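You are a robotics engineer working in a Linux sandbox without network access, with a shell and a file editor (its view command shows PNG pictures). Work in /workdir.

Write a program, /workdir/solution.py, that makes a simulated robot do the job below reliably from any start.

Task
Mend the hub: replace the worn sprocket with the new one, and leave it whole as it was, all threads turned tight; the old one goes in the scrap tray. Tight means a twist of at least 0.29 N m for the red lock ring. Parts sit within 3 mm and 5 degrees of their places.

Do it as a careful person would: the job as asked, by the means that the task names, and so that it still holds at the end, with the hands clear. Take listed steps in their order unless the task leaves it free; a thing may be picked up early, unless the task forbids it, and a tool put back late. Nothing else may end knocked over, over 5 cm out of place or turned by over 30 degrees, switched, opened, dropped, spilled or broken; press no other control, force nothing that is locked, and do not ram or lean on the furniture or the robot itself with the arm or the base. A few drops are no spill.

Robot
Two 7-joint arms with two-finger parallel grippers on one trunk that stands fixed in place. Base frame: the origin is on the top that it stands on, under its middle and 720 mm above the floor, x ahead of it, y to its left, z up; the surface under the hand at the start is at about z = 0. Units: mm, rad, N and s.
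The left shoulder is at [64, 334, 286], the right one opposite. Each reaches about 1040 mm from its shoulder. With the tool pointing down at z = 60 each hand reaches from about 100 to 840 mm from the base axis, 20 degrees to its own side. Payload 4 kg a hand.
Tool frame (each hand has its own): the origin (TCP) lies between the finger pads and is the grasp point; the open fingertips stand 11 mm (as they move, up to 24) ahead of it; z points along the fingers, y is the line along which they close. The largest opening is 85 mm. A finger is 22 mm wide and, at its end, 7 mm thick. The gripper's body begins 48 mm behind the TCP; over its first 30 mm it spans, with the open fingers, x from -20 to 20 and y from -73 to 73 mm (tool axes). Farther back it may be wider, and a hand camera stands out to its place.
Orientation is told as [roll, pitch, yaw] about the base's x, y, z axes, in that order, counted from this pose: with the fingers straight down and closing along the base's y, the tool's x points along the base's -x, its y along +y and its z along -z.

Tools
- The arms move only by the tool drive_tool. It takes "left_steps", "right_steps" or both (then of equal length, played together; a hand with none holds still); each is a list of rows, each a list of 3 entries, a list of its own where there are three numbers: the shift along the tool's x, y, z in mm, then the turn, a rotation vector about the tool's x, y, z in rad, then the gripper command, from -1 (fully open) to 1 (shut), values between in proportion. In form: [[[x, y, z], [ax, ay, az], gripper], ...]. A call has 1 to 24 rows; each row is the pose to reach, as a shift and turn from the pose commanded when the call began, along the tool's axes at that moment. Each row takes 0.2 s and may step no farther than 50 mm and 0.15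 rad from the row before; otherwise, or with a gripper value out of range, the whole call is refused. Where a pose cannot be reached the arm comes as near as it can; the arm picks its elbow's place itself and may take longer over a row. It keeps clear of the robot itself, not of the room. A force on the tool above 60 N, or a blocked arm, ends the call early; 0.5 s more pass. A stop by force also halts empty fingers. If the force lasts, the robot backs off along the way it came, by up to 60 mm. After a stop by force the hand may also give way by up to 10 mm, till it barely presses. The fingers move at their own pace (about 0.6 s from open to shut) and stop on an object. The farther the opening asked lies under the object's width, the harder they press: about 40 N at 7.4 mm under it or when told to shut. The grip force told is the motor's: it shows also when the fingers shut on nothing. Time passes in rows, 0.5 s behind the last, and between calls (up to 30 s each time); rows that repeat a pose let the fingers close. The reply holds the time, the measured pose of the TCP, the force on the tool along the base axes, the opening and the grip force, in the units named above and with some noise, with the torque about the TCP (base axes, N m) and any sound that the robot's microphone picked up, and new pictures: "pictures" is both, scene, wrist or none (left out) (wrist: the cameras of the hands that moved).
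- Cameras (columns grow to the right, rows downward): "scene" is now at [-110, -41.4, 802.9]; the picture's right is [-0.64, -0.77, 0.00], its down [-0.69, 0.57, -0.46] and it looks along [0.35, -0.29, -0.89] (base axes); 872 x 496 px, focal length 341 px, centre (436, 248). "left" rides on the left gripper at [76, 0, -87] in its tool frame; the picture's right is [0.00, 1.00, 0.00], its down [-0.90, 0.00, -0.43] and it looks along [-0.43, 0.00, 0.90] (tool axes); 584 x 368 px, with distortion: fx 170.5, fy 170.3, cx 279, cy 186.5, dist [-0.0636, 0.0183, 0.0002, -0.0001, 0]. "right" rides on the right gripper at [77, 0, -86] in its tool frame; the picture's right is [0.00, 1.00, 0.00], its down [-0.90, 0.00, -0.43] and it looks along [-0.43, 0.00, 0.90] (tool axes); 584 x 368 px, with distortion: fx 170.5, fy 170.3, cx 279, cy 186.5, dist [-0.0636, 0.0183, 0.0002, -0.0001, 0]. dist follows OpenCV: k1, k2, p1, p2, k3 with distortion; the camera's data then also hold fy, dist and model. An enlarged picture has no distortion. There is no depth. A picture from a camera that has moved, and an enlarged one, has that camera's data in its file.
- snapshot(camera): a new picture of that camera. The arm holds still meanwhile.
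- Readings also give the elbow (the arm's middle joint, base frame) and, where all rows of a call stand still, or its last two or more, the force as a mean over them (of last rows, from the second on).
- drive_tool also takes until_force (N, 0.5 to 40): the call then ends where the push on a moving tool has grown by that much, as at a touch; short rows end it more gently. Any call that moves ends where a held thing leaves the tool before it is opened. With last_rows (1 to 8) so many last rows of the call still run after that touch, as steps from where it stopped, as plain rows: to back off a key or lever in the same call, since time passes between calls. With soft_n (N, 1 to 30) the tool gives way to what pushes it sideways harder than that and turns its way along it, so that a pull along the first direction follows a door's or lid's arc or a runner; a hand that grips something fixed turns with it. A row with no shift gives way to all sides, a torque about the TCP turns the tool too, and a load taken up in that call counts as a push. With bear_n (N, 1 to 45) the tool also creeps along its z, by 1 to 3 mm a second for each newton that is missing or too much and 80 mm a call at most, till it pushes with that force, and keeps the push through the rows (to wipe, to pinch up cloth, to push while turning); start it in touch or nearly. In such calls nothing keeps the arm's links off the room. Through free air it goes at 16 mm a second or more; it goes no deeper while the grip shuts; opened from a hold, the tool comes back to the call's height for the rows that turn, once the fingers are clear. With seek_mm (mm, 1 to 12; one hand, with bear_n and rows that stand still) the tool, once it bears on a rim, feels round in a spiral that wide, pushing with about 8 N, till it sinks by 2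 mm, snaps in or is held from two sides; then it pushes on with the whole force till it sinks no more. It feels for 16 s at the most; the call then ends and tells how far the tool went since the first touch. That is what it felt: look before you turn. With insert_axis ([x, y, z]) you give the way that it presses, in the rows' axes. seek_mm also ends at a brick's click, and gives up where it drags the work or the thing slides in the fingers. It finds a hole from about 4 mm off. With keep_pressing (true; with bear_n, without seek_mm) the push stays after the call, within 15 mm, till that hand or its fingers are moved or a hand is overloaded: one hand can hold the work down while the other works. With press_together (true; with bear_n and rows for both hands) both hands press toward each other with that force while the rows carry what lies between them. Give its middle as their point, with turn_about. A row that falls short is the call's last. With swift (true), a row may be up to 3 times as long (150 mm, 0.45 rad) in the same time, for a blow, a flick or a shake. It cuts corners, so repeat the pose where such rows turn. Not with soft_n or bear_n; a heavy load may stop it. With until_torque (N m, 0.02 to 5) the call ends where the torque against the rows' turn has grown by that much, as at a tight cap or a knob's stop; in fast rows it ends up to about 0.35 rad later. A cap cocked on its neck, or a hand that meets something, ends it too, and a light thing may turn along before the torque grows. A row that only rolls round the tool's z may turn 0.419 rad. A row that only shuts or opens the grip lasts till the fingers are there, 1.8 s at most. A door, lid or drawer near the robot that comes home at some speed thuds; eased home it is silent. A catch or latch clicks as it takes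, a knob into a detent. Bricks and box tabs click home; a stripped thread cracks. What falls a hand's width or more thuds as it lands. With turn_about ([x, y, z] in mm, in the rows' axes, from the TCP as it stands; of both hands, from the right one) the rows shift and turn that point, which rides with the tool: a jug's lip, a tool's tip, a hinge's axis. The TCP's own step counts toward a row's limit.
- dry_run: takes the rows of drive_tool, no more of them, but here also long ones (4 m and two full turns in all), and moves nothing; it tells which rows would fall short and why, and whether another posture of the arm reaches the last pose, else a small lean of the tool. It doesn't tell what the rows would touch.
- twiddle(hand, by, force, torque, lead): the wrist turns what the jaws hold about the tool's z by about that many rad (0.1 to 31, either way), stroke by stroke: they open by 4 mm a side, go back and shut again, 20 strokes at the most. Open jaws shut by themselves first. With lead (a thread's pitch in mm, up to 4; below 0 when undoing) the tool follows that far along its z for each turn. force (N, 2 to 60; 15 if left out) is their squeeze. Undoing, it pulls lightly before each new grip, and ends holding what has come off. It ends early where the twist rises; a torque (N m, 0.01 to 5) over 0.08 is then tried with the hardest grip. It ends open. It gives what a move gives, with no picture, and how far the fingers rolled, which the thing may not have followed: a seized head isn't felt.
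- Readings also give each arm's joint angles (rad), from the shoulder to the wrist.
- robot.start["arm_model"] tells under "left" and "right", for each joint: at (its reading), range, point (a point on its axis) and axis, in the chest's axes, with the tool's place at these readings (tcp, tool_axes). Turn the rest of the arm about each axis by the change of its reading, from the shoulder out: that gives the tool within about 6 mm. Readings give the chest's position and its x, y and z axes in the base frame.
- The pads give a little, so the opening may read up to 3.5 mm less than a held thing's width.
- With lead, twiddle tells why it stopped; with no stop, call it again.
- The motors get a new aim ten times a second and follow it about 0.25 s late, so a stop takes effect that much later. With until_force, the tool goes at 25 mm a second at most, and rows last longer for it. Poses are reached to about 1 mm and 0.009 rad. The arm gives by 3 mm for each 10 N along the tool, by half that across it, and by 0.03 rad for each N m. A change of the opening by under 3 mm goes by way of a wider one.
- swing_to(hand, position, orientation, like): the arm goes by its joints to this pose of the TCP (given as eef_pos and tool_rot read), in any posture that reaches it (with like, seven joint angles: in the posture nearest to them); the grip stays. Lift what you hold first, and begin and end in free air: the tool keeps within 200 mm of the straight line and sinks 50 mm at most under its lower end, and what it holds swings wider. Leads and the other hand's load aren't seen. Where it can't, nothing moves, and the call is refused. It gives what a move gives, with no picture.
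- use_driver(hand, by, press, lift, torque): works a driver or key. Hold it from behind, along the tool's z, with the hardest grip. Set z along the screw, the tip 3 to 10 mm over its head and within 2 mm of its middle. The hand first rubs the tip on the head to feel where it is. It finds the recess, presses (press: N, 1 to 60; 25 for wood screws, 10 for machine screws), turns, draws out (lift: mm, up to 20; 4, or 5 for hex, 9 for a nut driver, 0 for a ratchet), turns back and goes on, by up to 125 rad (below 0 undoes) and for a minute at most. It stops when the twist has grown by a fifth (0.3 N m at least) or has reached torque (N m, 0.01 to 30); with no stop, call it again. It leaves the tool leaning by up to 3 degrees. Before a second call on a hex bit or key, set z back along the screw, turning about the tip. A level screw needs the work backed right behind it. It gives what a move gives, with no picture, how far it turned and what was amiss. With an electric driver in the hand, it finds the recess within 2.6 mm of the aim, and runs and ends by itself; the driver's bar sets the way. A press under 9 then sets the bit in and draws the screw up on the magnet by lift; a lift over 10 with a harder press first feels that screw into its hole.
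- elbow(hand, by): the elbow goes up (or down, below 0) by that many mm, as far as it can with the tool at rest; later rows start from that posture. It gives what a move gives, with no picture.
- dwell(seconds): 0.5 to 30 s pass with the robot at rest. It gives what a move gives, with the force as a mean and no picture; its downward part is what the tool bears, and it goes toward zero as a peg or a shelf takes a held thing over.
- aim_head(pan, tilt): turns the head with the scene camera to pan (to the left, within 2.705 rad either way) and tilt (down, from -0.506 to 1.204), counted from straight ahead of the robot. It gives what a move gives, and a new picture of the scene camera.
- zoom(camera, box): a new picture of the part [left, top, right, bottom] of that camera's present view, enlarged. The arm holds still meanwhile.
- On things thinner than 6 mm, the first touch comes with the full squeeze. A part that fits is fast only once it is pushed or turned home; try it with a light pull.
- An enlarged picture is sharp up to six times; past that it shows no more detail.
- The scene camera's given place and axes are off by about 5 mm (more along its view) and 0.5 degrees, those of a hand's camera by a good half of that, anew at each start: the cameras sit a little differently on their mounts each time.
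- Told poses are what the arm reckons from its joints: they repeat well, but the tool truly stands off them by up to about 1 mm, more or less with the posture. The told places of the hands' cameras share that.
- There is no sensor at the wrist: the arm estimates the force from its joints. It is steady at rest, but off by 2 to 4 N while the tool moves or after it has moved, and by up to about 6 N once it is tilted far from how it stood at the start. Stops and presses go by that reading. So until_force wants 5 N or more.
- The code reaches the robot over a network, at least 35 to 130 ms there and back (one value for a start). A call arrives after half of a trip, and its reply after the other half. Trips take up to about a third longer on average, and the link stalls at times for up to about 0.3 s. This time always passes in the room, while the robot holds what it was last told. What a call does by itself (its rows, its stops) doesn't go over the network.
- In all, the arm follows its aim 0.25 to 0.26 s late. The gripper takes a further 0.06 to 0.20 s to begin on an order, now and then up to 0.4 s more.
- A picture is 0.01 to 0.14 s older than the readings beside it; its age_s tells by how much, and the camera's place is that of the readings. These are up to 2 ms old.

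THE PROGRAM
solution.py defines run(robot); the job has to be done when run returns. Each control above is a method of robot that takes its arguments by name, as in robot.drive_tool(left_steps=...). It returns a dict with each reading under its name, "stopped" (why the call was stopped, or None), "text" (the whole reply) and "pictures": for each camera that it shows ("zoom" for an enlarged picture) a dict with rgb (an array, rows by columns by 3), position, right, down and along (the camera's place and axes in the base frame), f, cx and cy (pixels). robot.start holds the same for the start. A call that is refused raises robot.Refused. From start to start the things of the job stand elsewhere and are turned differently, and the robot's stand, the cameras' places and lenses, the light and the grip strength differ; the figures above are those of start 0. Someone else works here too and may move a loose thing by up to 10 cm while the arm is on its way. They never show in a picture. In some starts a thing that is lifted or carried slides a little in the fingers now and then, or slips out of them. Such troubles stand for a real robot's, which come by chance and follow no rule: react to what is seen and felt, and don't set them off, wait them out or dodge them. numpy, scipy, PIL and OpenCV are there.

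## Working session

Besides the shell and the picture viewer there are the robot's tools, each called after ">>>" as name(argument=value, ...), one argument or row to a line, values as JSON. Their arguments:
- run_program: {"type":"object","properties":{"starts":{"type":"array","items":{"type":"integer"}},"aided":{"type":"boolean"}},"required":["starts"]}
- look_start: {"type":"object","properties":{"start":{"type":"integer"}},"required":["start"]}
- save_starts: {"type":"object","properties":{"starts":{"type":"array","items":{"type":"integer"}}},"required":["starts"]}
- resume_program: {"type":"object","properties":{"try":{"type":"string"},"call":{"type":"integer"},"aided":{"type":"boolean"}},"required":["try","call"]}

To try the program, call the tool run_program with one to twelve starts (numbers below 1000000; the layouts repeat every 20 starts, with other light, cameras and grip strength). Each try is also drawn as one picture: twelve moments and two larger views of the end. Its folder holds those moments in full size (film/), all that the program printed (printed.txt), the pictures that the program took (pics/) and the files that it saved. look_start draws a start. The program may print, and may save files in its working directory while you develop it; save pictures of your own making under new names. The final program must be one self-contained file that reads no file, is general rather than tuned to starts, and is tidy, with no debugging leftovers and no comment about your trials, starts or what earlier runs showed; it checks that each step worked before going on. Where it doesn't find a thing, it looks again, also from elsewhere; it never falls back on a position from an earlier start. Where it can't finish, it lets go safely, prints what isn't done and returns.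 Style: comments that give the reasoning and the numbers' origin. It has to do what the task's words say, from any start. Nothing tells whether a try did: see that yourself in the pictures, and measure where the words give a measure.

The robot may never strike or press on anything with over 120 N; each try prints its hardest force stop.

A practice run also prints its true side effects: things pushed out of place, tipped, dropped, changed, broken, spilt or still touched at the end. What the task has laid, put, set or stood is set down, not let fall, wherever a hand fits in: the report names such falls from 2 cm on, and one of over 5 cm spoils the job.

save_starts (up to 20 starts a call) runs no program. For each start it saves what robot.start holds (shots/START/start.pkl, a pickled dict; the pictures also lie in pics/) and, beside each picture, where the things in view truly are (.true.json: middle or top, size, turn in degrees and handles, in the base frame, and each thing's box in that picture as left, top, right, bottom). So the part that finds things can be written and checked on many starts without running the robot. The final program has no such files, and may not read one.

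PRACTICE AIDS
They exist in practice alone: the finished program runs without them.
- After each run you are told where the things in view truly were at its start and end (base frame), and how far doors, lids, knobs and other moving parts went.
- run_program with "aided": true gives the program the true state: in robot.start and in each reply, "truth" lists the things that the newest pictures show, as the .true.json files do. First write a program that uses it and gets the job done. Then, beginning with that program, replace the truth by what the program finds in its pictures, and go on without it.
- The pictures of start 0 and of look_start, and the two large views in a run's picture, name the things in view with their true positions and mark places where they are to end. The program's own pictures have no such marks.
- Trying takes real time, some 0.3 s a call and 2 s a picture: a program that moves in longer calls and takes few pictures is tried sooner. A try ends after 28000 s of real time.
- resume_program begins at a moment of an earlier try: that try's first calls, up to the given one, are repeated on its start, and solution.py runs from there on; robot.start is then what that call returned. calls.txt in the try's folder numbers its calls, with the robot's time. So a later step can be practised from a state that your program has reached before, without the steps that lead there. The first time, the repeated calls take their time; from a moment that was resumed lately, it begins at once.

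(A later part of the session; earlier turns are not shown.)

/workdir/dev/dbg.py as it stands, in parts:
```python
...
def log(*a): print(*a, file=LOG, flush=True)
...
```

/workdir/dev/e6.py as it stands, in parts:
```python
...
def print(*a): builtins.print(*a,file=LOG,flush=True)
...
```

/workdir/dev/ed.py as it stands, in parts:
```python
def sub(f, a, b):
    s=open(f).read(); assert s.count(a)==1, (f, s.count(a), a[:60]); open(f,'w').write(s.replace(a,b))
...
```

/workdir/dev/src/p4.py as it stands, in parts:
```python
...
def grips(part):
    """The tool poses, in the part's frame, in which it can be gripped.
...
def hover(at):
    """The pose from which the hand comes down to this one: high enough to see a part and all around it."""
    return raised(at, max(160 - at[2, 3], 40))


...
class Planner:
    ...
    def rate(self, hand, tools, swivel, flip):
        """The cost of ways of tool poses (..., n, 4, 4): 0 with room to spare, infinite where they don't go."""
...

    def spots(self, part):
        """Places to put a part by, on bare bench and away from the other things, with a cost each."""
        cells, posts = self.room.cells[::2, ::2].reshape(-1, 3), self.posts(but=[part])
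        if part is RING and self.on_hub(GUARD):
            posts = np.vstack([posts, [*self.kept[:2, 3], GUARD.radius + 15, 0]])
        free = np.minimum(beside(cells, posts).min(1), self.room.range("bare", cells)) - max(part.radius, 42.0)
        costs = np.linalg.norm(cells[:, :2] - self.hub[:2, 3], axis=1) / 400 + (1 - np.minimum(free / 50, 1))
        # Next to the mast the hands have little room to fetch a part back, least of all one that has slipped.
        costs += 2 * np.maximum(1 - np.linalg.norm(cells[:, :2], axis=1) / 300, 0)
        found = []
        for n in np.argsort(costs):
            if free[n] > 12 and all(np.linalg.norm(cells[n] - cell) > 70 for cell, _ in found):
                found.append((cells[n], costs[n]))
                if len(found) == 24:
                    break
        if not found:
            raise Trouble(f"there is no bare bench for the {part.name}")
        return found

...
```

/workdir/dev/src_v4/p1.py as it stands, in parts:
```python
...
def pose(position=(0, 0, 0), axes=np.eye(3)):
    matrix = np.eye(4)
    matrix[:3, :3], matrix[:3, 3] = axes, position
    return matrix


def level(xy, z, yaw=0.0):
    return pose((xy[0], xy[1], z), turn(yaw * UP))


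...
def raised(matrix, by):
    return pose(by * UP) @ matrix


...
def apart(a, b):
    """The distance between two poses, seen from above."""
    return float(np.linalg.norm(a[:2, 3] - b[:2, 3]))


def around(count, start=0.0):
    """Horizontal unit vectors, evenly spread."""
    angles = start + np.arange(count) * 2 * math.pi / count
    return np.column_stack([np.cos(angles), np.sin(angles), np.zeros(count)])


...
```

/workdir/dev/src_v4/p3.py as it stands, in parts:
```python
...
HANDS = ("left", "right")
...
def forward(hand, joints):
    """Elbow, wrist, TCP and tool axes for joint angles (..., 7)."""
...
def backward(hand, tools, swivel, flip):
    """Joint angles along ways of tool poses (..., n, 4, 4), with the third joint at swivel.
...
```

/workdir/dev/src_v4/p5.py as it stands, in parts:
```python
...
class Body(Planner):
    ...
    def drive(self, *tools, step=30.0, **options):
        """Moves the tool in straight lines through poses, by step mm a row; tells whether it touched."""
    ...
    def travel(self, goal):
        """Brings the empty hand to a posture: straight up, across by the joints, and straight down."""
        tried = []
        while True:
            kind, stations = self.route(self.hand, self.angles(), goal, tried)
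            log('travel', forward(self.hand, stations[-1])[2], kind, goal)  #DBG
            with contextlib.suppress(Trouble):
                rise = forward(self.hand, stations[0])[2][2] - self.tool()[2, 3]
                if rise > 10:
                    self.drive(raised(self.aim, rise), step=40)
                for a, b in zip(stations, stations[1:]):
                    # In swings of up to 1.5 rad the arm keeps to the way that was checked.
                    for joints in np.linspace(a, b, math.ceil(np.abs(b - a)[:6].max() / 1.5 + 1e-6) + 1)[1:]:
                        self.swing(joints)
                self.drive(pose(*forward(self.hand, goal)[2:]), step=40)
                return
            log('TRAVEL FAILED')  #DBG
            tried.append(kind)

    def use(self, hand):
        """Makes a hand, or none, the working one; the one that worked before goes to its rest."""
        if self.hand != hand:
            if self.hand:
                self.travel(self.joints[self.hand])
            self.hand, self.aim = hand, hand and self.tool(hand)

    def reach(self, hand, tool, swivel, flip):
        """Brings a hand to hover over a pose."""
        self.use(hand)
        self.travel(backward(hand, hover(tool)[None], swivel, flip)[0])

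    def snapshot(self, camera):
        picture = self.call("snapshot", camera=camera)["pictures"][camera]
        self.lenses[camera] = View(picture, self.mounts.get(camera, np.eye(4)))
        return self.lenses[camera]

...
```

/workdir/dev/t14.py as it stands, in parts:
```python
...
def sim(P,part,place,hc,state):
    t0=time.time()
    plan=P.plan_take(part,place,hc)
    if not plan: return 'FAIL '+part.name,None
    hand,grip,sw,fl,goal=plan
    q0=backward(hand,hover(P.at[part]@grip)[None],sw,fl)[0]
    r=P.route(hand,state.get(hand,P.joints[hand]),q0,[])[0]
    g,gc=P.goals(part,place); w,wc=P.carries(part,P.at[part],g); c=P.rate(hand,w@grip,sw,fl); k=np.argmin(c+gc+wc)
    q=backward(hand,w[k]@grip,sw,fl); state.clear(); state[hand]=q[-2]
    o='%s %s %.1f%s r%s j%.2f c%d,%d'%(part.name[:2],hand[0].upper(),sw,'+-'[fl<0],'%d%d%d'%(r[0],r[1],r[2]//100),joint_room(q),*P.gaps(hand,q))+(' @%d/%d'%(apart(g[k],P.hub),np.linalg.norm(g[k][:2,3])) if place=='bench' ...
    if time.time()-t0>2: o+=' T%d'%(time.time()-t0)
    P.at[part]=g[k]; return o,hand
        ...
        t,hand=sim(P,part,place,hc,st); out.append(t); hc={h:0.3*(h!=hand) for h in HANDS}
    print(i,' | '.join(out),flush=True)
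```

>>> run_program(
  starts=[20,21,22,23,24,25,29,32,33,34,35,37],
)

```text
start 20: the program ran to its end; ended at 447 s after 263 calls; force stops 0; side effects: none; picture: runs/030_start20/film.png
truly, at the start (base frame, mm): new sprocket middle [184.0, 47.0, 21.0], turned -129.0 degrees; black chain guard middle [260.0, -100.0, 67.0], turned -90.0 degrees; red lock ring middle [260.0, -100.0, 79.0], turned -90.0 degrees; worn sprocket middle [260.0, -100.0, 60.0], turned -90.0 degrees; scrap tray top [290.0, -330.0, 4.0], turned -90.0 degrees; leaflet middle [669.0, -184.0, 133.0], turned -101.0 degrees; scrap tray middle [290.0, -330.0, 13.0], turned -90.0 degrees
truly, at the end (base frame, mm): new sprocket middle [260.0, -100.0, 60.0], turned -150.0 degrees; black chain guard middle [260.0, -100.0, 67.0], turned -90.0 degrees; red lock ring middle [260.0, -100.0, 79.0], turned -37.0 degrees; worn sprocket middle [293.0, -328.0, 6.0], turned -20.0 degrees; scrap tray top [290.0, -330.0, 4.0], turned -90.0 degrees
DRAG chain guard [446.  67.   9.]
[380. 113.   9.]
[386. 106.   9.]
trouble at 237 s: dragged
DRAG lock ring [426. 268.  16.]
[406. 346.  16.]
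[408. 342.  16.]
trouble at 297 s: dragged
The hub is mended; its lock ring bore a twist of 0.66 N m.
time 447

start 21: the program ran to its end; ended at 348 s after 219 calls; force stops 0; side effects: none; picture: runs/030_start21/film.png
truly, at the start (base frame, mm): new sprocket middle [789.0, 250.0, 21.0], turned -158.0 degrees; black chain guard middle [600.0, 140.0, 67.0], turned 180.0 degrees; red lock ring middle [600.0, 140.0, 79.0], turned 180.0 degrees; worn sprocket middle [600.0, 140.0, 60.0], turned 180.0 degrees; scrap tray top [370.0, 110.0, 4.0], turned 180.0 degrees; leaflet middle [564.0, -268.0, 133.0], turned -169.0 degrees; scrap tray middle [370.0, 110.0, 13.0], turned 180.0 degrees
truly, at the end (base frame, mm): new sprocket middle [600.0, 140.0, 60.0], turned -120.0 degrees; black chain guard middle [892.0, -22.0, 5.0], turned -159.0 degrees; red lock ring middle [589.0, 334.0, 8.0], turned -107.0 degrees; worn sprocket middle [368.0, 106.0, 6.0], turned 161.0 degrees; scrap tray top [370.0, 110.0, 4.0], turned 180.0 degrees
DROP lock ring [576. 330.  29.]
trouble at 110 s: the held thing left the tool
DROP chain guard [623. 126. 107.]
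trouble at 144 s: the held thing left the tool
DROP new sprocket [747. 225.  58.]
trouble at 246 s: the held thing left the tool
DROP chain guard [836.  -9.  35.]
trouble at 305 s: the held thing left the tool
trouble at 317 s: the chain guard has been moved
trouble at 330 s: no hand gets at the chain guard
trouble at 344 s: no hand gets at the chain guard
trouble at 344 s: no hand gets at the chain guard
trouble at 344 s: no hand gets at the chain guard
trouble at 344 s: no hand gets at the chain guard
Stopped: no hand gets at the chain guard. Not done: bring the chain guard to the hub; screw the lock ring on tight.
time 344

start 22: the program ran to its end; ended at 493 s after 300 calls; force stops 0; side effects: none; picture: runs/030_start22/film.png
truly, at the start (base frame, mm): new sprocket middle [190.0, 85.0, 21.0], turned -77.0 degrees; black chain guard middle [210.0, -150.0, 67.0], turned -90.0 degrees; red lock ring middle [210.0, -150.0, 79.0], turned -90.0 degrees; worn sprocket middle [210.0, -150.0, 60.0], turned -90.0 degrees; scrap tray top [240.0, -380.0, 4.0], turned -90.0 degrees; leaflet middle [598.0, -260.0, 133.0], turned -74.0 degrees; scrap tray middle [240.0, -380.0, 13.0], turned -90.0 degrees
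truly, at the end (base frame, mm): new sprocket middle [210.0, -150.0, 60.0], turned -90.0 degrees; black chain guard middle [210.0, -150.0, 67.0], turned -90.0 degrees; red lock ring middle [210.0, -150.0, 79.0], turned -33.0 degrees; worn sprocket middle [242.0, -378.0, 6.0], turned -100.0 degrees; scrap tray top [240.0, -380.0, 4.0], turned -90.0 degrees
trouble at 178 s: stopped in row 9 (left hand): the held thing left the tool; the commanded pose is now the measured one
DRAG chain guard [416.  70.   9.]
[344. 106.   9.]
[369.  47.   9.]
trouble at 263 s: dragged
DRAG lock ring [436. 272.  16.]
[390. 338.  16.]
[393. 334.  16.]
trouble at 323 s: dragged
trouble at 345 s: stopped in row 8 (left hand): the held thing left the tool; the commanded pose is now the measured one
The hub is mended; its lock ring bore a twist of 0.69 N m.
time 493

start 23: the program ran to its end; ended at 408 s after 256 calls; force stops 0; side effects: none; picture: runs/030_start23/film.png
truly, at the start (base frame, mm): new sprocket middle [341.0, 149.0, 21.0], turned -63.0 degrees; black chain guard middle [210.0, 50.0, 67.0], turned -90.0 degrees; red lock ring middle [210.0, 50.0, 79.0], turned -90.0 degrees; worn sprocket middle [210.0, 50.0, 60.0], turned -90.0 degrees; scrap tray top [240.0, -180.0, 4.0], turned -90.0 degrees; sprocket rest middle [341.0, 149.0, 10.0], turned -63.0 degrees; leaflet middle [616.0, -10.0, 133.0], turned -77.0 degrees; scrap tray middle [240.0, -180.0, 13.0], turned -90.0 degrees
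truly, at the end (base frame, mm): new sprocket middle [210.0, 50.0, 60.0], turned -30.0 degrees; black chain guard middle [210.0, 50.0, 67.0], turned -90.0 degrees; red lock ring middle [210.0, 50.0, 79.0], turned -23.0 degrees; worn sprocket middle [244.0, -182.0, 6.0], turned -80.0 degrees; scrap tray top [240.0, -180.0, 4.0], turned -90.0 degrees
DRAG chain guard [ 488. -343.    9.]
[ 470. -422.    9.]
[ 475. -416.    9.]
trouble at 223 s: dragged
DRAG lock ring [428.  -2.  16.]
[401.  76.  16.]
[403.  70.  16.]
trouble at 285 s: dragged
The hub is mended; its lock ring bore a twist of 0.80 N m.
time 408

start 24: the program ran to its end; ended at 816 s after 433 calls; force stops 0; side effects: none; picture: runs/030_start24/film.png
truly, at the start (base frame, mm): new sprocket middle [347.0, 142.0, 21.0], turned -93.0 degrees; black chain guard middle [260.0, 0.0, 67.0], turned -90.0 degrees; red lock ring middle [260.0, 0.0, 79.0], turned -90.0 degrees; worn sprocket middle [260.0, 0.0, 60.0], turned -90.0 degrees; scrap tray top [290.0, -230.0, 4.0], turned -90.0 degrees; leaflet middle [552.0, 122.0, 133.0], turned -93.0 degrees; sprocket rest middle [347.0, 142.0, 10.0], turned -93.0 degrees; scrap tray middle [290.0, -230.0, 13.0], turned -90.0 degrees
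truly, at the end (base frame, mm): new sprocket middle [260.0, 0.0, 60.0], turned 150.0 degrees; black chain guard middle [260.0, 0.0, 67.0], turned -90.0 degrees; red lock ring middle [260.0, 0.0, 79.0], turned -81.0 degrees; worn sprocket middle [293.0, -238.0, 6.0], turned 120.0 degrees; scrap tray top [290.0, -235.0, 4.0], turned -89.0 degrees
DROP chain guard [276. 182.  75.]
trouble at 161 s: the held thing left the tool
DROP worn sprocket [265. -41. 102.]
trouble at 256 s: the held thing left the tool
DROP new sprocket [283.  40. 102.]
trouble at 416 s: the held thing left the tool
trouble at 461 s: the new sprocket cannot be brought to the hub in this grip
DROP chain guard [293. 334.  49.]
trouble at 562 s: the held thing left the tool
trouble at 634 s: the lock ring has been moved
trouble at 656 s: the lock ring cannot be brought to the hub in this grip
DROP lock ring [334. 521.  56.]
The hub is mended; its lock ring bore a twist of 0.68 N m.
time 816

start 25: the program ran to its end; ended at 476 s after 258 calls; force stops 0; side effects: none; picture: runs/030_start25/film.png
truly, at the start (base frame, mm): new sprocket middle [374.0, 547.0, 21.0], turned -156.0 degrees; black chain guard middle [290.0, 347.0, 67.0], turned -135.0 degrees; red lock ring middle [290.0, 347.0, 79.0], turned -135.0 degrees; worn sprocket middle [290.0, 347.0, 60.0], turned -135.0 degrees; scrap tray top [148.0, 163.0, 4.0], turned -135.0 degrees; sprocket rest middle [374.0, 547.0, 10.0], turned -156.0 degrees; leaflet middle [539.0, 255.0, 133.0], turned -134.0 degrees; scrap tray middle [148.0, 163.0, 13.0], turned -135.0 degrees
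truly, at the end (base frame, mm): new sprocket middle [290.0, 346.0, 60.0], turned 165.0 degrees; black chain guard middle [290.0, 347.0, 67.0], turned -135.0 degrees; red lock ring middle [550.0, 855.0, 8.0], turned -73.0 degrees; worn sprocket middle [148.0, 162.0, 6.0], turned -100.0 degrees; scrap tray top [148.0, 163.0, 4.0], turned -135.0 degrees
DRAG chain guard [587. 654.   9.]
[667. 678.   9.]
[658. 678.   9.]
trouble at 307 s: dragged
DRAG lock ring [488. 811.  16.]
[555. 856.  16.]
[550. 856.  16.]
trouble at 391 s: dragged
trouble at 397 s: no hand gets at the lock ring
trouble at 400 s: no hand gets at the lock ring
trouble at 427 s: the lock ring has been moved
trouble at 430 s: no hand gets at the lock ring
trouble at 433 s: no hand gets at the lock ring
trouble at 464 s: the lock ring has been moved
Stopped: the lock ring has been moved. Not done: screw the lock ring on tight.
time 476

start 29: the program ran to its end; ended at 428 s after 254 calls; force stops 0; side effects: none; picture: runs/030_start29/film.png
truly, at the start (base frame, mm): new sprocket middle [692.0, 169.0, 21.0], turned -144.0 degrees; black chain guard middle [550.0, 90.0, 67.0], turned 180.0 degrees; red lock ring middle [550.0, 90.0, 79.0], turned 180.0 degrees; worn sprocket middle [550.0, 90.0, 60.0], turned 180.0 degrees; scrap tray top [320.0, 60.0, 4.0], turned 180.0 degrees; scrap tray middle [320.0, 60.0, 13.0], turned 180.0 degrees; leaflet middle [558.0, -237.0, 133.0], turned -167.0 degrees; sprocket rest middle [692.0, 169.0, 10.0], turned -144.0 degrees
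truly, at the end (base frame, mm): new sprocket middle [550.0, 89.0, 60.0], turned -120.0 degrees; black chain guard middle [550.0, 90.0, 67.0], turned -180.0 degrees; red lock ring middle [550.0, 90.0, 79.0], turned -113.0 degrees; worn sprocket middle [323.0, 61.0, 6.0], turned 119.0 degrees; scrap tray top [320.0, 60.0, 4.0], turned 180.0 degrees
DRAG chain guard [437. 287.   9.]
[420. 365.   9.]
[422. 357.   9.]
trouble at 236 s: dragged
DRAG lock ring [637. 327.  16.]
[684. 392.  16.]
[680. 385.  16.]
trouble at 292 s: dragged
The hub is mended; its lock ring bore a twist of 0.69 N m.
time 428

start 32: the program ran to its end; ended at 449 s after 263 calls; force stops 0; side effects: none; picture: runs/030_start32/film.png
truly, at the start (base frame, mm): new sprocket middle [162.0, 81.0, 21.0], turned -104.0 degrees; black chain guard middle [210.0, -150.0, 67.0], turned -90.0 degrees; red lock ring middle [210.0, -150.0, 79.0], turned -90.0 degrees; worn sprocket middle [210.0, -150.0, 60.0], turned -90.0 degrees; scrap tray top [240.0, -380.0, 4.0], turned -90.0 degrees; leaflet middle [532.0, -246.0, 133.0], turned -97.0 degrees; scrap tray middle [240.0, -380.0, 13.0], turned -90.0 degrees
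truly, at the end (base frame, mm): new sprocket middle [210.0, -150.0, 60.0], turned -90.0 degrees; black chain guard middle [210.0, -150.0, 67.0], turned -90.0 degrees; red lock ring middle [210.0, -150.0, 79.0], turned -37.0 degrees; worn sprocket middle [242.0, -379.0, 6.0], turned -100.0 degrees; scrap tray top [240.0, -380.0, 4.0], turned -90.0 degrees
trouble at 119 s: stopped in row 9 (left hand): the held thing left the tool; the commanded pose is now the measured one
DRAG chain guard [350.  27.   9.]
[305.  93.   9.]
[310.  88.   9.]
trouble at 237 s: dragged
DRAG lock ring [434. 164.  16.]
[418. 244.  16.]
[421. 241.  16.]
trouble at 296 s: dragged
The hub is mended; its lock ring bore a twist of 0.77 N m.
time 449

start 33: the program ran to its end; ended at 434 s after 251 calls; force stops 0; side effects: none; picture: runs/030_start33/film.png
truly, at the start (base frame, mm): new sprocket middle [778.0, 76.0, 21.0], turned -152.0 degrees; black chain guard middle [550.0, 140.0, 67.0], turned 180.0 degrees; red lock ring middle [550.0, 140.0, 79.0], turned 180.0 degrees; worn sprocket middle [550.0, 140.0, 60.0], turned 180.0 degrees; scrap tray top [320.0, 110.0, 4.0], turned 180.0 degrees; scrap tray middle [320.0, 110.0, 13.0], turned 180.0 degrees; leaflet middle [650.0, -186.0, 133.0], turned 176.0 degrees
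truly, at the end (base frame, mm): new sprocket middle [550.0, 140.0, 60.0], turned -180.0 degrees; black chain guard middle [550.0, 140.0, 67.0], turned -180.0 degrees; red lock ring middle [550.0, 140.0, 79.0], turned -119.0 degrees; worn sprocket middle [323.0, 107.0, 6.0], turned 120.0 degrees; scrap tray top [320.0, 110.0, 4.0], turned 180.0 degrees
DRAG chain guard [789. 312.   9.]
trouble at 214 s: no hand gets at the chain guard
DRAG lock ring [549. 332.  16.]
[504. 397.  16.]
[507. 394.  16.]
trouble at 287 s: dragged
The hub is mended; its lock ring bore a twist of 0.69 N m.
time 434

start 34: the program ran to its end; ended at 525 s after 309 calls; force stops 0; side effects: none; picture: runs/030_start34/film.png
truly, at the start (base frame, mm): new sprocket middle [324.0, 98.0, 21.0], turned -64.0 degrees; black chain guard middle [260.0, -100.0, 67.0], turned -90.0 degrees; red lock ring middle [260.0, -100.0, 79.0], turned -90.0 degrees; worn sprocket middle [260.0, -100.0, 60.0], turned -90.0 degrees; scrap tray top [290.0, -330.0, 4.0], turned -90.0 degrees; leaflet middle [596.0, -155.0, 133.0], turned -102.0 degrees; sprocket rest middle [324.0, 98.0, 10.0], turned -64.0 degrees; scrap tray middle [290.0, -330.0, 13.0], turned -90.0 degrees
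truly, at the end (base frame, mm): new sprocket middle [260.0, -100.0, 60.0], turned -90.0 degrees; black chain guard middle [260.0, -100.0, 67.0], turned -90.0 degrees; red lock ring middle [260.0, -100.0, 79.0], turned -11.0 degrees; worn sprocket middle [286.0, -327.0, 6.0], turned 0.0 degrees; scrap tray top [290.0, -330.0, 4.0], turned -90.0 degrees
trouble at 182 s: stopped in row 9 (left hand): the held thing left the tool; the commanded pose is now the measured one
trouble at 213 s: stopped in row 9 (left hand): the held thing left the tool; the commanded pose is now the measured one
DRAG chain guard [455. 275.   9.]
[440. 353.   9.]
[441. 346.   9.]
trouble at 316 s: dragged
DRAG lock ring [  55. -164.   16.]
[ -22. -140.   16.]
[ -18. -142.   16.]
trouble at 376 s: dragged
The hub is mended; its lock ring bore a twist of 0.76 N m.
time 524

start 35: the program ran to its end; ended at 704 s after 370 calls; force stops 0; side effects: none; picture: runs/030_start35/film.png
truly, at the start (base frame, mm): new sprocket middle [332.0, 159.0, 21.0], turned -77.0 degrees; black chain guard middle [260.0, -100.0, 67.0], turned -90.0 degrees; red lock ring middle [260.0, -100.0, 79.0], turned -90.0 degrees; worn sprocket middle [260.0, -100.0, 60.0], turned -90.0 degrees; scrap tray top [290.0, -330.0, 4.0], turned -90.0 degrees; leaflet middle [599.0, -163.0, 133.0], turned -85.0 degrees; scrap tray middle [290.0, -330.0, 13.0], turned -90.0 degrees; sprocket rest middle [332.0, 159.0, 10.0], turned -77.0 degrees
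truly, at the end (base frame, mm): new sprocket middle [260.0, -100.0, 60.0], turned -90.0 degrees; black chain guard middle [260.0, -100.0, 67.0], turned -90.0 degrees; red lock ring middle [23.0, -229.0, 8.0], turned -27.0 degrees; worn sprocket middle [289.0, -329.0, 6.0], turned -100.0 degrees; scrap tray top [290.0, -330.0, 4.0], turned -90.0 degrees
DRAG chain guard [486. 334.   9.]
[483. 412.   9.]
[483. 404.   9.]
trouble at 236 s: dragged
DRAG lock ring [  85. -184.   16.]
[  20. -232.   16.]
[  22. -228.   16.]
trouble at 311 s: dragged
trouble at 381 s: the left hand has no clear way
trouble at 445 s: the left hand has no clear way
trouble at 507 s: the left hand has no clear way
trouble at 571 s: the left hand has no clear way
trouble at 636 s: the left hand has no clear way
trouble at 701 s: the left hand has no clear way
Stopped: the left hand has no clear way. Not done: screw the lock ring on tight.
time 704

start 37: the program ran to its end; ended at 607 s after 353 calls; force stops 0; side effects: none; picture: runs/030_start37/film.png
truly, at the start (base frame, mm): new sprocket middle [744.0, 194.0, 21.0], turned -148.0 degrees; black chain guard middle [600.0, 140.0, 67.0], turned 180.0 degrees; red lock ring middle [600.0, 140.0, 79.0], turned 180.0 degrees; worn sprocket middle [600.0, 140.0, 60.0], turned 180.0 degrees; scrap tray top [370.0, 110.0, 4.0], turned 180.0 degrees; leaflet middle [711.0, -111.0, 133.0], turned -176.0 degrees; scrap tray middle [370.0, 110.0, 13.0], turned 180.0 degrees
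truly, at the end (base frame, mm): new sprocket middle [600.0, 140.0, 60.0], turned 180.0 degrees; black chain guard middle [600.0, 140.0, 67.0], turned 120.0 degrees; red lock ring middle [600.0, 140.0, 79.0], turned -119.0 degrees; worn sprocket middle [375.0, 110.0, 6.0], turned 159.0 degrees; scrap tray top [370.0, 109.0, 4.0], turned 180.0 degrees
DROP lock ring [727. 360.  57.]
trouble at 119 s: the held thing left the tool
DROP chain guard [570. 234. 107.]
trouble at 156 s: the held thing left the tool
DROP worn sprocket [448. 120.  69.]
trouble at 244 s: the held thing left the tool
DROP new sprocket [745. 192.  49.]
trouble at 300 s: the held thing left the tool
DROP chain guard [462. 234. 106.]
trouble at 356 s: the held thing left the tool
DROP lock ring [681. 279.  57.]
trouble at 437 s: the held thing left the tool
trouble at 465 s: stopped in row 10 (left hand): the held thing left the tool; the commanded pose is now the measured one
The hub is mended; its lock ring bore a twist of 0.72 N m.
time 607
```

```bash
cd /workdir/runs; n=$(grep -n "dragged lock ring" 030_start35/log.txt | head -1 | cut -d: -f1); sed -n "$((n-22)),$((n+75))p" 030_start35/log.txt | cut -c1-250
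```

```text
down [260.1 -98.   71.8] yaw 29.8 tilt [-0.3  0.1] over goal 0.8
   #165 278.6 drive 2 l [234.5, -113.4, 86.2] [0.009, 0.532, -2.609] F [0.8, -1.3, 2.8] Tz 0.19 w 83.2 0.0   
   #166 279.7 drive 3 l [234.5, -112.8, 103.7] [0.01, 0.531, -2.609] F [2.2, -2.2, 0.7] Tz 0.16 w 83.2 0.1   
   #167 280.7 drive 2 l [233.8, -112.8, 149.1] [0.01, 0.529, -2.609] F [1.0, -0.9, 0.9] Tz 0.05 w 83.2 0.1   
   #168 zoom left
  fit chain guard [260.7 -97.8  71.3] yaw 29.8 tilt [ 0.1 -0.1] share 0.81 rival 0.57
measure left chain guard [260.7 -97.8  71. ] yaw 29.8 tilt [0. 0.] 
STEP screw the lock ring on tight
travel [  85.11 -184.48  360.  ] (0, True, 360.0) [1.52 0.62 0.   1.48 0.   1.04 2.14]
   #169 282.8 drive 6 l [234.9, -112.2, 360.2] [0.009, 0.529, -2.609] F [0.5, -1.5, 1.2] Tz 0.21 w 83.2 0.0   
   #170 295.7 swing 0 l [84.8, -184.7, 359.8] [0.002, 0.004, -0.52] F [0.5, -1.5, 1.1] Tz 0.01 w 83.2 0.1 [ 1.5   0.5  -0.04  1.02  0.02  1.62  2.13]  
   #171 297.3 drive 5 l [86.1, -185.6, 160.5] [-0.001, 0.0, -0.529] F [0.5, -2.2, 2.0] Tz 0.07 w 83.2 0.1   
   #172 298.6 drive 2 l [86.0, -185.3, 160.3] [-0.001, 0.0, -0.529] F [0.1, -1.4, 0.6] Tz 0.17 w 66.0 0.1   
   #173 zoom left
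  fit lock ring [  84.3 -185.9   14.8] yaw -0.0 tilt [0.8 0.2] share 0.67 rival 0.00
measure left lock ring [  84.  -185.7   16. ] yaw -0.0 tilt [0. 0.] 
   #174 300.3 drive 2 l [86.0, -185.3, 160.3] [-0.001, 0.0, -0.529] F [0.2, -1.4, 0.6] Tz 0.13 w 0.0 30.8   
   #175 301.6 drive 4 l [84.9, -187.0, 55.4] [-0.001, 0.0, -0.529] F [0.5, -0.3, 1.5] Tz 0.09 w 0.0 31.4   
   #176 304.6 drive 12 l [85.3, -186.6, 23.9] [-0.002, 0.0, -0.527] F [-0.7, 0.4, 6.8] Tz 0.04 w 0.0 31.5 [ 1.5   0.83 -0.03  1.6   0.03  0.72  2.13]  
   #177 305.3 drive 1 l [86.3, -187.6, 24.8] [-0.002, 0.0, -0.527] F [-0.7, -1.2, 0.6] Tz 0.1 w 0.0 31.3   
   #178 309.3 drive 17 l [19.8, -232.2, 25.4] [-0.002, 0.0, -0.529] F [1.1, -0.3, 0.1] Tz 0.06 w 0.0 30.6 [ 1.64  0.9  -0.01  1.4   0.    0.83  2.03]  
   #179 311.0 drive 6 l [20.6, -233.2, 86.7] [-0.003, 0.0, -0.529] F [-1.0, -1.8, 0.0] Tz -0.19 w 0.0 31.6   
dragged lock ring [-65.99 -45.39   0.  ]
   #180 zoom left
  fit lock ring [  22.8 -228.7   14.8] yaw 0.0 tilt [-0.2  0. ] share 0.65 rival 0.00
measure left lock ring [  22.3 -228.4   16. ] yaw 0.0 tilt [0. 0.] 
TROUBLE dragged
   #181 312.7 drive 2 l [20.6, -232.4, 85.7] [-0.002, 0.0, -0.529] F [-1.4, -1.1, 0.6] Tz -0.07 w 80.0 0.1   
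   #182 316.2 drive 8 l [19.8, -232.3, 160.1] [-0.002, 0.0, -0.529] F [0.6, -1.6, -1.2] Tz -0.07 w 80.0 0.0   
   #183 316.9 drive 1 l [19.7, -232.3, 159.8] [-0.002, 0.0, -0.529] F [0.5, -1.3, -0.8] Tz -0.05 w 80.0 0.1   
   #184 zoom left
  fit lock ring [  23.  -228.5   14.5] yaw 0.2 tilt [0.4 0.1] share 0.69 rival 0.00
measure left lock ring [  22.6 -228.2   16. ] yaw 0.2 tilt [0. 0.] 
take lock ring left [  22.6 -228.2   25. ] yaw 120.0 tilt [0. 0.] 0.0 1
travel [  22.55 -228.23  360.  ] (0, True, 360.0) [1.64 0.71 0.   1.3  0.   1.13 2.55]
   #185 319.7 drive 6 l [19.4, -232.2, 359.6] [-0.002, 0.0, -0.529] F [0.3, -0.5, 1.1] Tz 0.13 w 80.0 0.0   
   #186 322.8 swing 0 l [22.4, -228.7, 360.1] [0.002, -0.003, -1.045] F [-0.2, -1.5, 0.4] Tz -0.01 w 80.0 0.1 [ 1.64  0.63  0.01  0.8  -0.    1.71  2.55]  
   #187 324.3 drive 6 l [22.0, -227.5, 226.3] [0.002, -0.002, -1.045] F [-0.5, -1.2, 1.4] Tz -0.04 w 80.0 0.2   
TRAVEL FAILED
travel [  22.55 -228.23  260.  ] (1, True, 260.0) [1.64 0.71 0.   1.3  0.   1.13 2.55]
   #188 325.1 drive 1 l [23.1, -227.9, 260.7] [0.0, -0.003, -1.045] F [0.6, -1.9, 0.2] Tz 0.04 w 80.0 0.0   
   #189 329.4 swing 0 l [277.4, 183.6, 480.0] [-0.002, -0.002, 0.004] F [0.2, -1.7, 0.0] Tz -0.12 w 80.0 0.1 [ 0.29 -0.1  -0.25  1.39 -0.03  1.84  2.59]  
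   #190 333.5 swing 0 l [22.7, -227.9, 259.5] [-0.002, 0.002, -1.044] F [1.0, -1.0, 0.6] Tz 0.13 w 80.0 0.1 [ 1.6   0.64 -0.07  1.11  0.04  1.4   2.52]  
   #191 334.5 drive 3 l [22.8, -228.3, 228.0] [-0.003, 0.002, -1.044] F [-0.3, -0.9, 0.4] Tz 0.08 w 80.0 0.1   
TRAVEL FAILED
travel [  22.55 -228.23  160.  ] (2, False, 160.0) [1.64 0.71 0.   1.3  0.   1.13 2.55]
   #192 337.4 swing 0 l [368.0, 3.0, 360.3] [0.003, -0.004, -0.215] F [-0.6, -3.0, 0.2] Tz 0.03 w 80.0 0.1 [ 0.77  0.33 -0.07  1.29  0.03  1.52  2.52]  
   #193 340.1 swing 0 l [369.3, 329.9, 450.8] [0.002, 0.0, 0.623] F [-0.3, -2.5, 0.1] Tz 0.07 w 80.0 0.0 [ 0.1  -0.    0.1   1.4   0.    1.74  2.52]  
   #194 342.9 swing 0 l [372.5, -5.3, 327.9] [-0.001, 0.002, -0.209] F [1.0, -0.8, 1.1] Tz 0.14 w 80.0 0.1 [ 0.81  0.36 -0.    1.35  0.    1.44  2.53]  
REFUSED swing_to it found no way there; nothing moved
TRAVEL FAILED
travel [  22.55 -228.23  432.73] (0, True, 460.0) [1.64 0.71 0.   1.3  0.   1.13 2.55]
   #195 344.3 drive 4 l [372.5, -5.1, 460.5] [-0.005, 0.0, -0.209] F [-0.5, -2.9, 0.2] Tz -0.05 w 80.0 0.0   
   #196 347.1 swing 0 l [21.9, -228.3, 432.7] [-0.002, 0.002, -1.043] F [0.0, -1.7, 0.6] Tz -0.05 w 80.0 0.0 [ 1.62  0.73 -0.08  0.37  0.06  2.04  2.53]  
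   #197 348.9 drive 7 l [23.8, -228.2, 228.8] [0.004, -0.005, -1.052] F [0.4, -2.0, 0.5] Tz 0.04 w 80.0 0.1   
TRAVEL FAILED
travel [  22.55 -228.23  260.  ] (1, False, 260.0) [1.64 0.71 0.   1.3  0.   1.13 2.55]
   #198 353.1 swing 0 l [277.7, 183.4, 480.4] [0.0, -0.002, -0.003] F [0.4, -2.5, -0.7] Tz -0.11 w 80.0 0.0 [ 0.28 -0.09 -0.26  1.38 -0.02  1.84  2.6 ]  
   #199 357.3 swing 0 l [22.5, -228.5, 260.1] [0.002, 0.002, -1.047] F [1.0, -1.7, 1.2] Tz 0.06 w 80.0 0.0 [ 1.61  0.64 -0.06  1.1   0.03  1.4   2.53]  
   #200 358.2 drive 3 l [22.8, -228.5, 226.3] [0.0, 0.002, -1.046] F [0.5, -1.3, 0.6] Tz -0.02 w 80.0 0.0   
TRAVEL FAILED
travel [  22.55 -228.23  360.  ] (2, True, 360.0) [1.64 0.71 0.   1.3  0.   1.13 2.55]
   #201 359.6 drive 4 l [22.6, -227.6, 360.3] [0.0, 0.002, -1.046] F [-0.1, -2.5, -0.2] Tz -0.02 w 80.0 0.0   
   #202 362.4 swing 0 l [362.1, 7.8, 425.6] [0.004, -0.005, -0.222] F [-0.8, -1.8, -0.6] Tz 0.09 w 80.0 0.1 [ 0.77  0.32 -0.07  1.09  0.03  1.73  2.52]  
   #203 365.1 swing 0 l [369.7, 330.3, 451.3] [-0.005, 0.0, 0.618] F [0.3, -2.4, 0.3] Tz -0.25 w 80.0 0.1 [ 0.16 -0.01  0.17  1.4  -0.    1.74  2.53]  
   #204 367.4 swing 0 l [361.3, 7.3, 425.0] [0.002, -0.002, -0.213] F [-0.2, -1.5, 0.7] Tz 0.06 w 80.0 0.0 [ 0.78  0.32 -0.05  1.1   0.02  1.73  2.52]  
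   #205 370.3 swing 0 l [21.8, -228.5, 360.2] [0.005, -0.002, -1.046] F [-0.3, -1.8, 0.1] Tz 0.15 w 80.0 0.0 [1.64 0.63 0.   0.79 0.   1.72 2.55]  
   #206 371.9 drive 6 l [22.7, -228.0, 227.0] [-0.007, 0.0, -1.045] F [-0.1, -2.1, 0.4] Tz 0.05 w 80.0 0.0   
TRAVEL FAILED
travel [  22.55 -228.23  432.73] (0, False, 460.0) [1.64 0.71 0.   1.3  0.   1.13 2.55]
   #207 374.8 swing 0 l [22.7, -228.2, 432.5] [0.0, -0.003, -1.044] F [-0.7, -1.3, -0.3] Tz -0.03 w 80.0 0.1 [ 1.63  0.72 -0.02  0.39  0.02  2.03  2.54]  
   #208 376.6 drive 7 l [22.5, -228.0, 226.9] [0.005, 0.002, -1.052] F [0.7, -1.1, 0.6] Tz 0.09 w 80.0 0.1   
TRAVEL FAILED
travel [  22.55 -228.23  160.  ] (1, True, 160.0) [1.64 0.71 0.   1.3  0.   1.13 2.55]
   #209 380.9 swing 0 l [277.3, 184.0, 480.8] [-0.002, -0.007, 0.004] F [0.9, -1.7, 0.5] Tz 0.26 w 80.0 0.1 [ 0.28 -0.1  -0.26  1.39 -0.02  1.84  2.59]  
REFUSED swing_to it found no way there; nothing moved
TRAVEL FAILED
TROUBLE the left hand has no clear way
   #210 381.9 drive 2 l [277.4, 183.6, 480.6] [-0.002, -0.006, 0.002] F [0.9, -1.8, 0.6] Tz 0.3 w 80.0 0.0   
   #211 382.6 drive 1 l [277.4, 183.6, 480.7] [-0.002, -0.006, 0.002] F [0.8, -1.9, 0.5] Tz 0.28 w 80.0 0.0   
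travel [277.42 183.43 480.16] (0, True, 160.0) [ 0.24 -0.1  -0.3   1.4  -0.03  1.84  2.6 ]
   #212 383.4 swing 0 l [277.4, 183.6, 480.7] [-0.002, -0.006, 0.002] F [0.6, -1.9, 0.4] Tz 0.26 w 80.0 0.1 [ 0.28 -0.1  -0.26  1.39 -0.02  1.84  2.59]  
   #213 384.2 drive 1 l [277.5, 183.7, 479.2] [0.0, 0.003, 0.002] F [1.0, -1.0, 0.8] Tz 0.26 w 80.0 0.1   
   #214 snapshot scene
   #215 zoom scene
  fit lock ring [  24.2 -231.     9.4] yaw -0.0 tilt [1.1 0.3] share 0.68 rival 0.00
measure scene lock ring [  23.3 -229.2   16. ] yaw -0.0 tilt [0. 0.] 
take lock ring left [  23.3 -229.2   25. ] yaw 120.0 tilt [0. 0.] 0.0 1
travel [  23.29 -229.19  360.  ] (0, True, 360.0) [1.64 0.72 0.   1.3  0.   1.13 2.55]
   #216 389.0 swing 0 l [23.3, -229.1, 359.9] [0.004, 0.0, -1.047] F [0.7, -0.5, 0.0] Tz 0.27 w 80.0 0.0 [ 1.64  0.64  0.02  0.79 -0.01  1.72  2.56]  
   #217 390.3 drive 5 l [22.5, -229.7, 230.9] [0.002, 0.0, -1.047] F [-0.4, -1.3, 0.7] Tz 0.12 w 80.0 0.2   
TRAVEL FAILED
travel [  23.29 -229.19  405.45] (1, True, 460.0) [1.64 0.72 0.   1.3  0.   1.13 2.55]
   #218 392.0 drive 5 l [23.6, -228.4, 418.9] [0.002, 0.0, -1.046] F [-0.6, -2.0, 0.0] Tz 0.08 w 80.0 0.2   
   #219 396.2 swing 0 l [277.5, 183.7, 480.3] [-0.002, -0.002, 0.0] F [0.0, -1.7, 0.3] Tz -0.02 w 80.0 0.1 [ 0.27 -0.09 -0.26  1.39 -0.03  1.84  2.6 ]  
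   #220 400.4 swing 0 l [23.3, -229.4, 405.7] [0.0, -0.001, -1.049] F [1.2, -1.3, -0.1] Tz -0.11 w 80.0 0.0 [ 1.62  0.68 -0.05  0.57  0.04  1.9   2.54]  
   #221 402.2 drive 7 l [24.2, -228.7, 229.6] [0.0, 0.0, -1.049] F [-0.2, -1.5, -0.3] Tz 0.01 w 80.0 0.1   
TRAVEL FAILED
```

View /workdir/runs/030_start35/film.png

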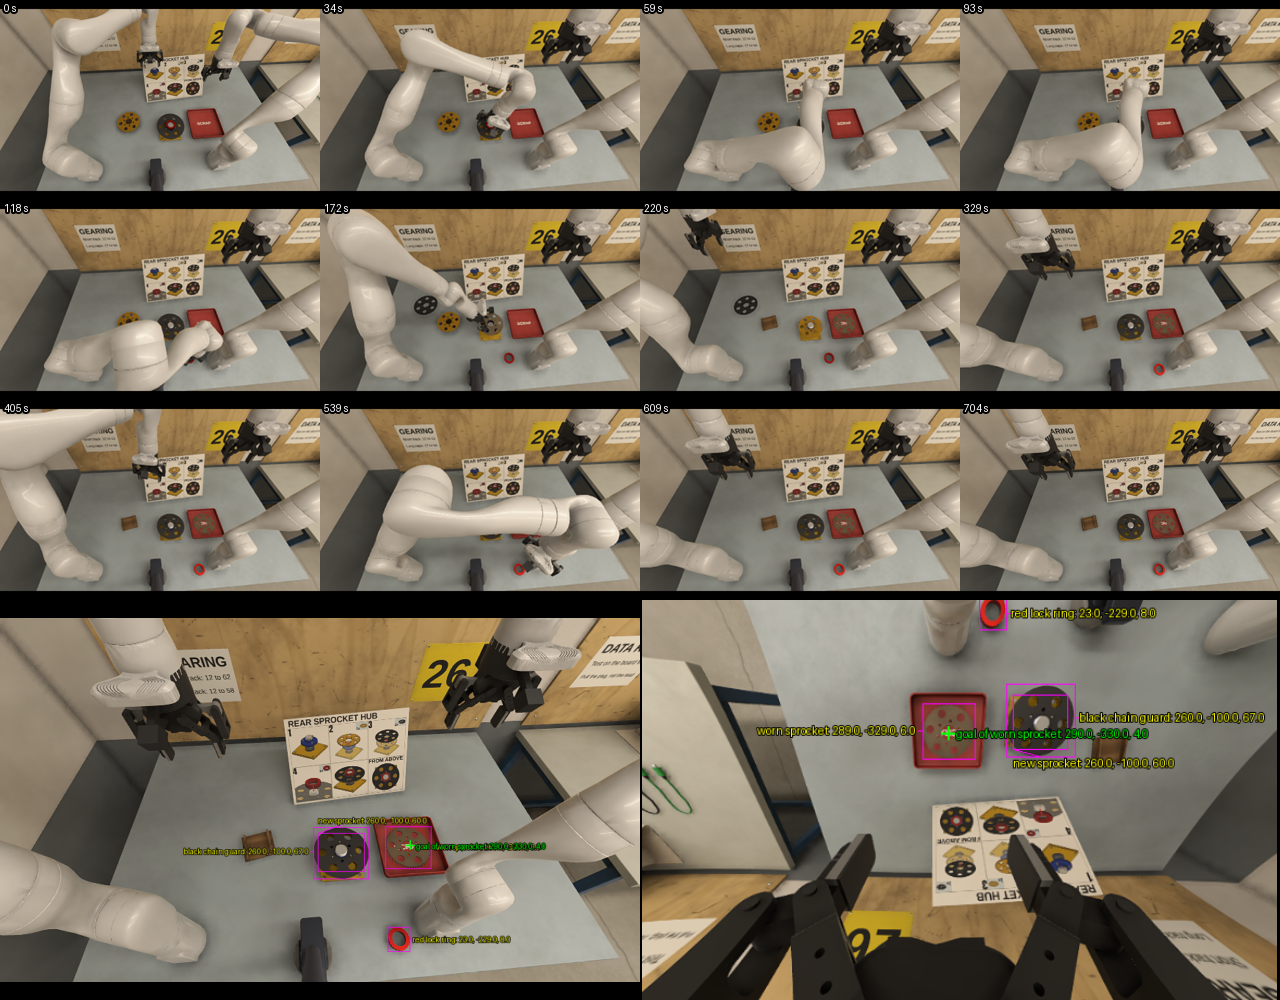

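```bash
cd /workdir/dev; cat > /tmp/e.py <<'EOF'
from ed import *
sub('src/p4.py', '''        # Next to the mast the hands have little room to fetch a part back, least of all one that has slipped.
        costs += 2 * np.maximum(1 - np.linalg.norm(cells[:, :2], axis=1) / 300, 0)
''', '')
sub('src/p4.py', '''                found.append((cells[n], costs[n]))
''', '''                found.append((cells[n], costs[n] + self.risk(part, cells[n])))
''')
sub('src/p4.py', '''    def spots(self, part):''', '''    def risk(self, part, spot):
        """The mean cost of fetching a part back that has slipped, or been pushed, 90 mm off a spot."""
        tools = np.array([level(spot + 90 * out, part.height) @ grips(part) for out in around(8)])
        ways = np.stack([tools, raised(tools, 140)], -3)
        costs = np.min([self.rate(hand, ways, swivel, 1) for hand in HANDS for swivel in self.SWIVELS[:3]], (0, 2))
        return 2 * np.minimum(costs, 2).mean()

    def spots(self, part):''')
sub('src/p5.py', '''                self.drive(pose(*forward(self.hand, goal)[2:]), step=40)
                return
            log('TRAVEL FAILED')  #DBG
            tried.append(kind)
''', '''                break
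            log('TRAVEL FAILED')  #DBG
            tried.append(kind)
        self.drive(pose(*forward(self.hand, goal)[2:]), step=40)
''')
sub('src/p5.py', '''        self.use(hand)
        self.travel(backward(hand, hover(tool)[None], swivel, flip)[0])
''', '''        self.use(hand)
        try:
            self.travel(backward(hand, hover(tool)[None], swivel, flip)[0])
        except Trouble:
            self.failed.append((hand, tool))
            raise
''')
sub('t14.py', "' @%d/%d'%(apart(g[k],P.hub),np.linalg.norm(g[k][:2,3]))", "' @%d(%d,%d)k%.1f'%(apart(g[k],P.hub),*g[k][:2,3],P.risk(part,g[k][:3,3]))")
sub('t14.py', "print(i,' | '.join(out),flush=True)", "print(i,P.hub[:2,3].round(),' | '.join(out),flush=True)")
EOF
PYTHONPATH=. python3 /tmp/e.py && ./build.sh && (for a in "20 21 22 23 24" "25 26 27 28 29" "30 31 32 33 34" "35 36 37 38 39"; do OMP_NUM_THREADS=1 python3 t14.py $a > "/tmp/o_${a:0:2}.txt" 2>&1 & done; wait; cat /tmp/o_2?.txt /tmp/o_3?.txt | cut -c1-270)
```

```text
 1403  9881 75458 ../solution.py
20 [255. -90.] l 0.00 | lo L 0.0+ r011 j0.42 c133,138 @427(500,260)k0.0 T7 | ch L 0.0+ r011 j0.53 c63,176 @251(440,80)k0.0 T2 | wo R -0.5+ r011 j0.39 c55,149 | ne R 0.0+ r011 j0.38 c79,84 | ch L 0.0+ r011 j0.53 c63,176 | lo L 0.0+ r011 j0.42 c133,140
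21 [605. 148.] l 0.00 | lo L 0.0+ r011 j0.50 c41,148 @209(580,-60)k1.8 T10 | ch L 0.0+ r014 j0.46 c79,154 @222(540,360)k0.0 T2 | wo L 0.0+ r011 j0.36 c55,83 | ne L 0.0+ r012 j0.42 c83,272 | ch L 0.0+ r012 j0.46 c79,149 | lo L 0.0+ r014 j0.65 c41,158
22 [ 215. -142.] l 0.00 | lo L 0.0+ r011 j0.38 c81,128 @165(300,0)k1.1 T11 | ch L 0.0+ r011 j0.40 c58,148 @365(420,160)k0.0 T2 | wo L 0.0+ r014 j0.38 c46,92 | ne L -0.5+ r012 j0.32 c58,126 | ch L 0.0+ r013 j0.40 c58,148 | lo L 0.0+ r011 j0.38 c81,127
23 [220.  52.] r 0.00 | lo R 0.0+ r011 j0.59 c40,74 @226(440,0)k1.7 T9 | ch L -0.5+ r011 j0.38 c79,152 @342(320,380)k0.0 T4 | wo L -0.5+ r011 j0.42 c55,36 | ne L 0.0+ r111 j0.37 c47,156 | ch L -0.5+ r011 j0.40 c79,152 | lo L 0.0+ r013 j0.32 c40,92
24 [265.   8.] l 0.00 | lo L 0.0+ r011 j0.16 c47,128 @529(400,520)k0.1 T4 | ch R 0.0+ r011 j0.33 c55,83 @475(540,-380)k0.0 | wo L 0.0+ r011 j0.45 c50,75 | ne R -0.5+ r012 j0.32 c83,89 | ch R 0.0+ r014 j0.33 c55,83 | lo L 0.5+ r012 j0.16 c57,128
25 [300. 358.] l 0.74 | lo L 0.0+ r011 j0.08 c68,118 @388(440,720)k0.0 T10 | ch L -0.5+ r011 j0.45 c69,170 @426(600,660)k0.0 T2 | wo R -1.0+ r013 j0.26 c55,33 | ne L -0.5+ r011 j0.42 c75,168 | ch L -0.5+ r013 j0.42 c69,169 | lo L 0.0+ r011 j0.09 c73,139
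26 [600. 145.] l 0.00 | lo L 0.0+ r011 j0.78 c134,262 @242(660,380)k0.1 T4 | ch L 0.0+ r011 j0.42 c79,274 @297(840,320)k0.0 T2 | wo L 0.0+ r012 j0.36 c55,84 | ne L -0.5+ r011 j0.42 c83,235 | ch L 0.0+ r012 j0.42 c79,271 | lo L 0.0+ r011 j0.84 c134,262
27 [498.  90.] l 0.00 | lo L 0.0+ r011 j0.52 c109,228 @215(600,280)k0.0 T3 | ch L 0.0+ r011 j0.32 c79,247 @213(400,280)k0.0 T2 | wo L -0.5+ r011 j0.64 c47,177 | ne L 0.0+ r011 j0.75 c83,271 | ch L 0.0+ r011 j0.32 c79,248 | lo L 0.0+ r011 j0.52 c109,224
28 [ 252. -102.] l 0.00 | lo L 0.0+ r011 j0.45 c99,139 @434(520,240)k0.0 T6 | ch L 0.0+ r011 j0.51 c63,175 @247(420,80)k0.0 | wo L -0.5+ r012 j0.46 c49,80 | ne L -0.5+ r011 j0.41 c83,116 | ch L 0.0+ r011 j0.51 c63,175 | lo L 0.0+ r011 j0.45 c99,141
29 [550.  85.] l 0.00 | lo L 0.0+ r011 j0.45 c123,207 @251(640,320)k0.0 T3 | ch L 0.0+ r011 j0.39 c79,273 @223(440,280)k0.0 T2 | wo L -0.5+ r011 j0.63 c48,163 | ne L 0.0+ r011 j0.68 c83,273 | ch L 0.0+ r011 j0.39 c79,273 | lo L 0.0+ r011 j0.45 c123,207
30 [555. 138.] l 0.00 | lo L 0.0+ r011 j0.42 c134,244 @228(660,340)k0.1 T3 | ch L 0.0+ r011 j0.37 c79,279 @223(460,340)k0.0 T2 | wo L 0.0+ r012 j0.29 c53,52 | ne L 0.0+ r111 j0.35 c83,269 | ch L 0.0+ r011 j0.37 c79,278 | lo L 0.0+ r011 j0.42 c134,244
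31 [590.  95.] l 0.00 | lo L 0.0+ r011 j0.45 c100,255 @225(600,320)k0.0 T3 | ch L 0.0+ r011 j0.36 c79,268 @279(800,280)k0.0 T3 | wo L 0.0+ r012 j0.46 c55,57 | ne L 0.0+ r111 j0.61 c83,116 | ch L 0.0+ r011 j0.47 c79,115 | lo L 0.0+ r011 j0.45 c100,255
32 [ 220. -155.] l 0.00 | lo L 0.0+ r011 j0.55 c47,86 @521(560,240)k0.0 T10 | ch L 0.0+ r014 j0.35 c58,157 @353(380,160)k0.0 T3 | wo L 0.5+ r012 j0.33 c41,50 | ne L -0.5+ r012 j0.35 c55,107 | ch L 0.0+ r013 j0.35 c58,157 | lo L 0.5+ r014 j0.50 c61,82
33 [562. 148.] l 0.00 | lo L 0.0+ r011 j0.73 c125,256 @239(620,380)k0.0 T3 | ch L 0.0+ r011 j0.38 c79,272 @293(800,320)k0.0 T2 | wo R 0.0+ r012 j0.52 c55,101 | ne L 0.5+ r012 j0.48 c83,201 | ch L 0.0+ r011 j0.38 c79,270 | lo L 0.0+ r011 j0.73 c125,256
34 [262. -95.] l 0.00 | lo L 0.0+ r011 j0.15 c83,130 @543(360,440)k1.1 T10 | ch L 0.0+ r011 j0.42 c76,183 @423(460,280)k0.0 T2 | wo L 0.5+ r012 j0.25 c40,83 | ne L 0.0+ r012 j0.39 c74,181 | ch L 0.0+ r013 j0.42 c76,183 | lo L -0.5+ r011 j0.15 c83,130
35 [255. -92.] l 0.00 | lo L 0.0+ r011 j0.51 c98,51 @200(60,-140)k2.2 T11 | ch L 0.0+ r011 j0.35 c77,57 @487(480,340)k0.0 T4 | wo R -0.5+ r011 j0.38 c54,148 | ne R 0.0+ r111 j0.38 c50,123 | ch L 0.0+ r011 j0.35 c77,57 | lo L 0.0+ r011 j0.51 c98,51
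36 [612.  95.] l 0.00 | lo L 0.0+ r011 j0.43 c134,257 @231(720,300)k1.5 T6 | ch L 0.0+ r011 j0.52 c76,151 @224(520,300)k0.0 T2 | wo L 0.0+ r011 j0.51 c55,75 | ne L -0.5+ r111 j0.49 c83,224 | ch L 0.0+ r011 j0.52 c76,141 | lo L 0.0+ r011 j0.48 c134,257
37 [605. 150.] l 0.12 | lo L 0.0+ r011 j0.25 c74,263 @266(740,380)k1.7 T10 | ch L 0.0+ r011 j0.46 c79,282 @219(540,360)k0.0 T2 | wo L 0.0+ r011 j0.27 c55,229 | ne L 0.0+ r011 j0.36 c83,281 | ch L 0.0+ r011 j0.46 c79,281 | lo L 0.0+ r011 j0.43 c60,262
38 [210. -50.] l 0.00 | lo L 0.0+ r011 j0.34 c84,91 @518(500,380)k0.0 T6 | ch L -0.5+ r013 j0.53 c73,132 @326(360,240)k0.0 T3 | wo L 0.5+ r011 j0.30 c33,59 | ne L -0.5+ r012 j0.40 c71,55 | ch L -0.5+ r011 j0.53 c73,132 | lo L 0.0+ r013 j0.34 c84,94
39 [252. -98.] l 0.00 | lo L 0.0+ r011 j0.30 c103,138 @550(440,420)k0.1 T4 | ch L 0.0+ r011 j0.57 c55,174 @443(540,240)k0.0 | wo R -0.5+ r011 j0.29 c50,128 | ne R -0.5+ r014 j0.34 c62,113 | ch L 0.0+ r011 j0.57 c55,174 | lo L 0.0+ r011 j0.30 c62,161
```

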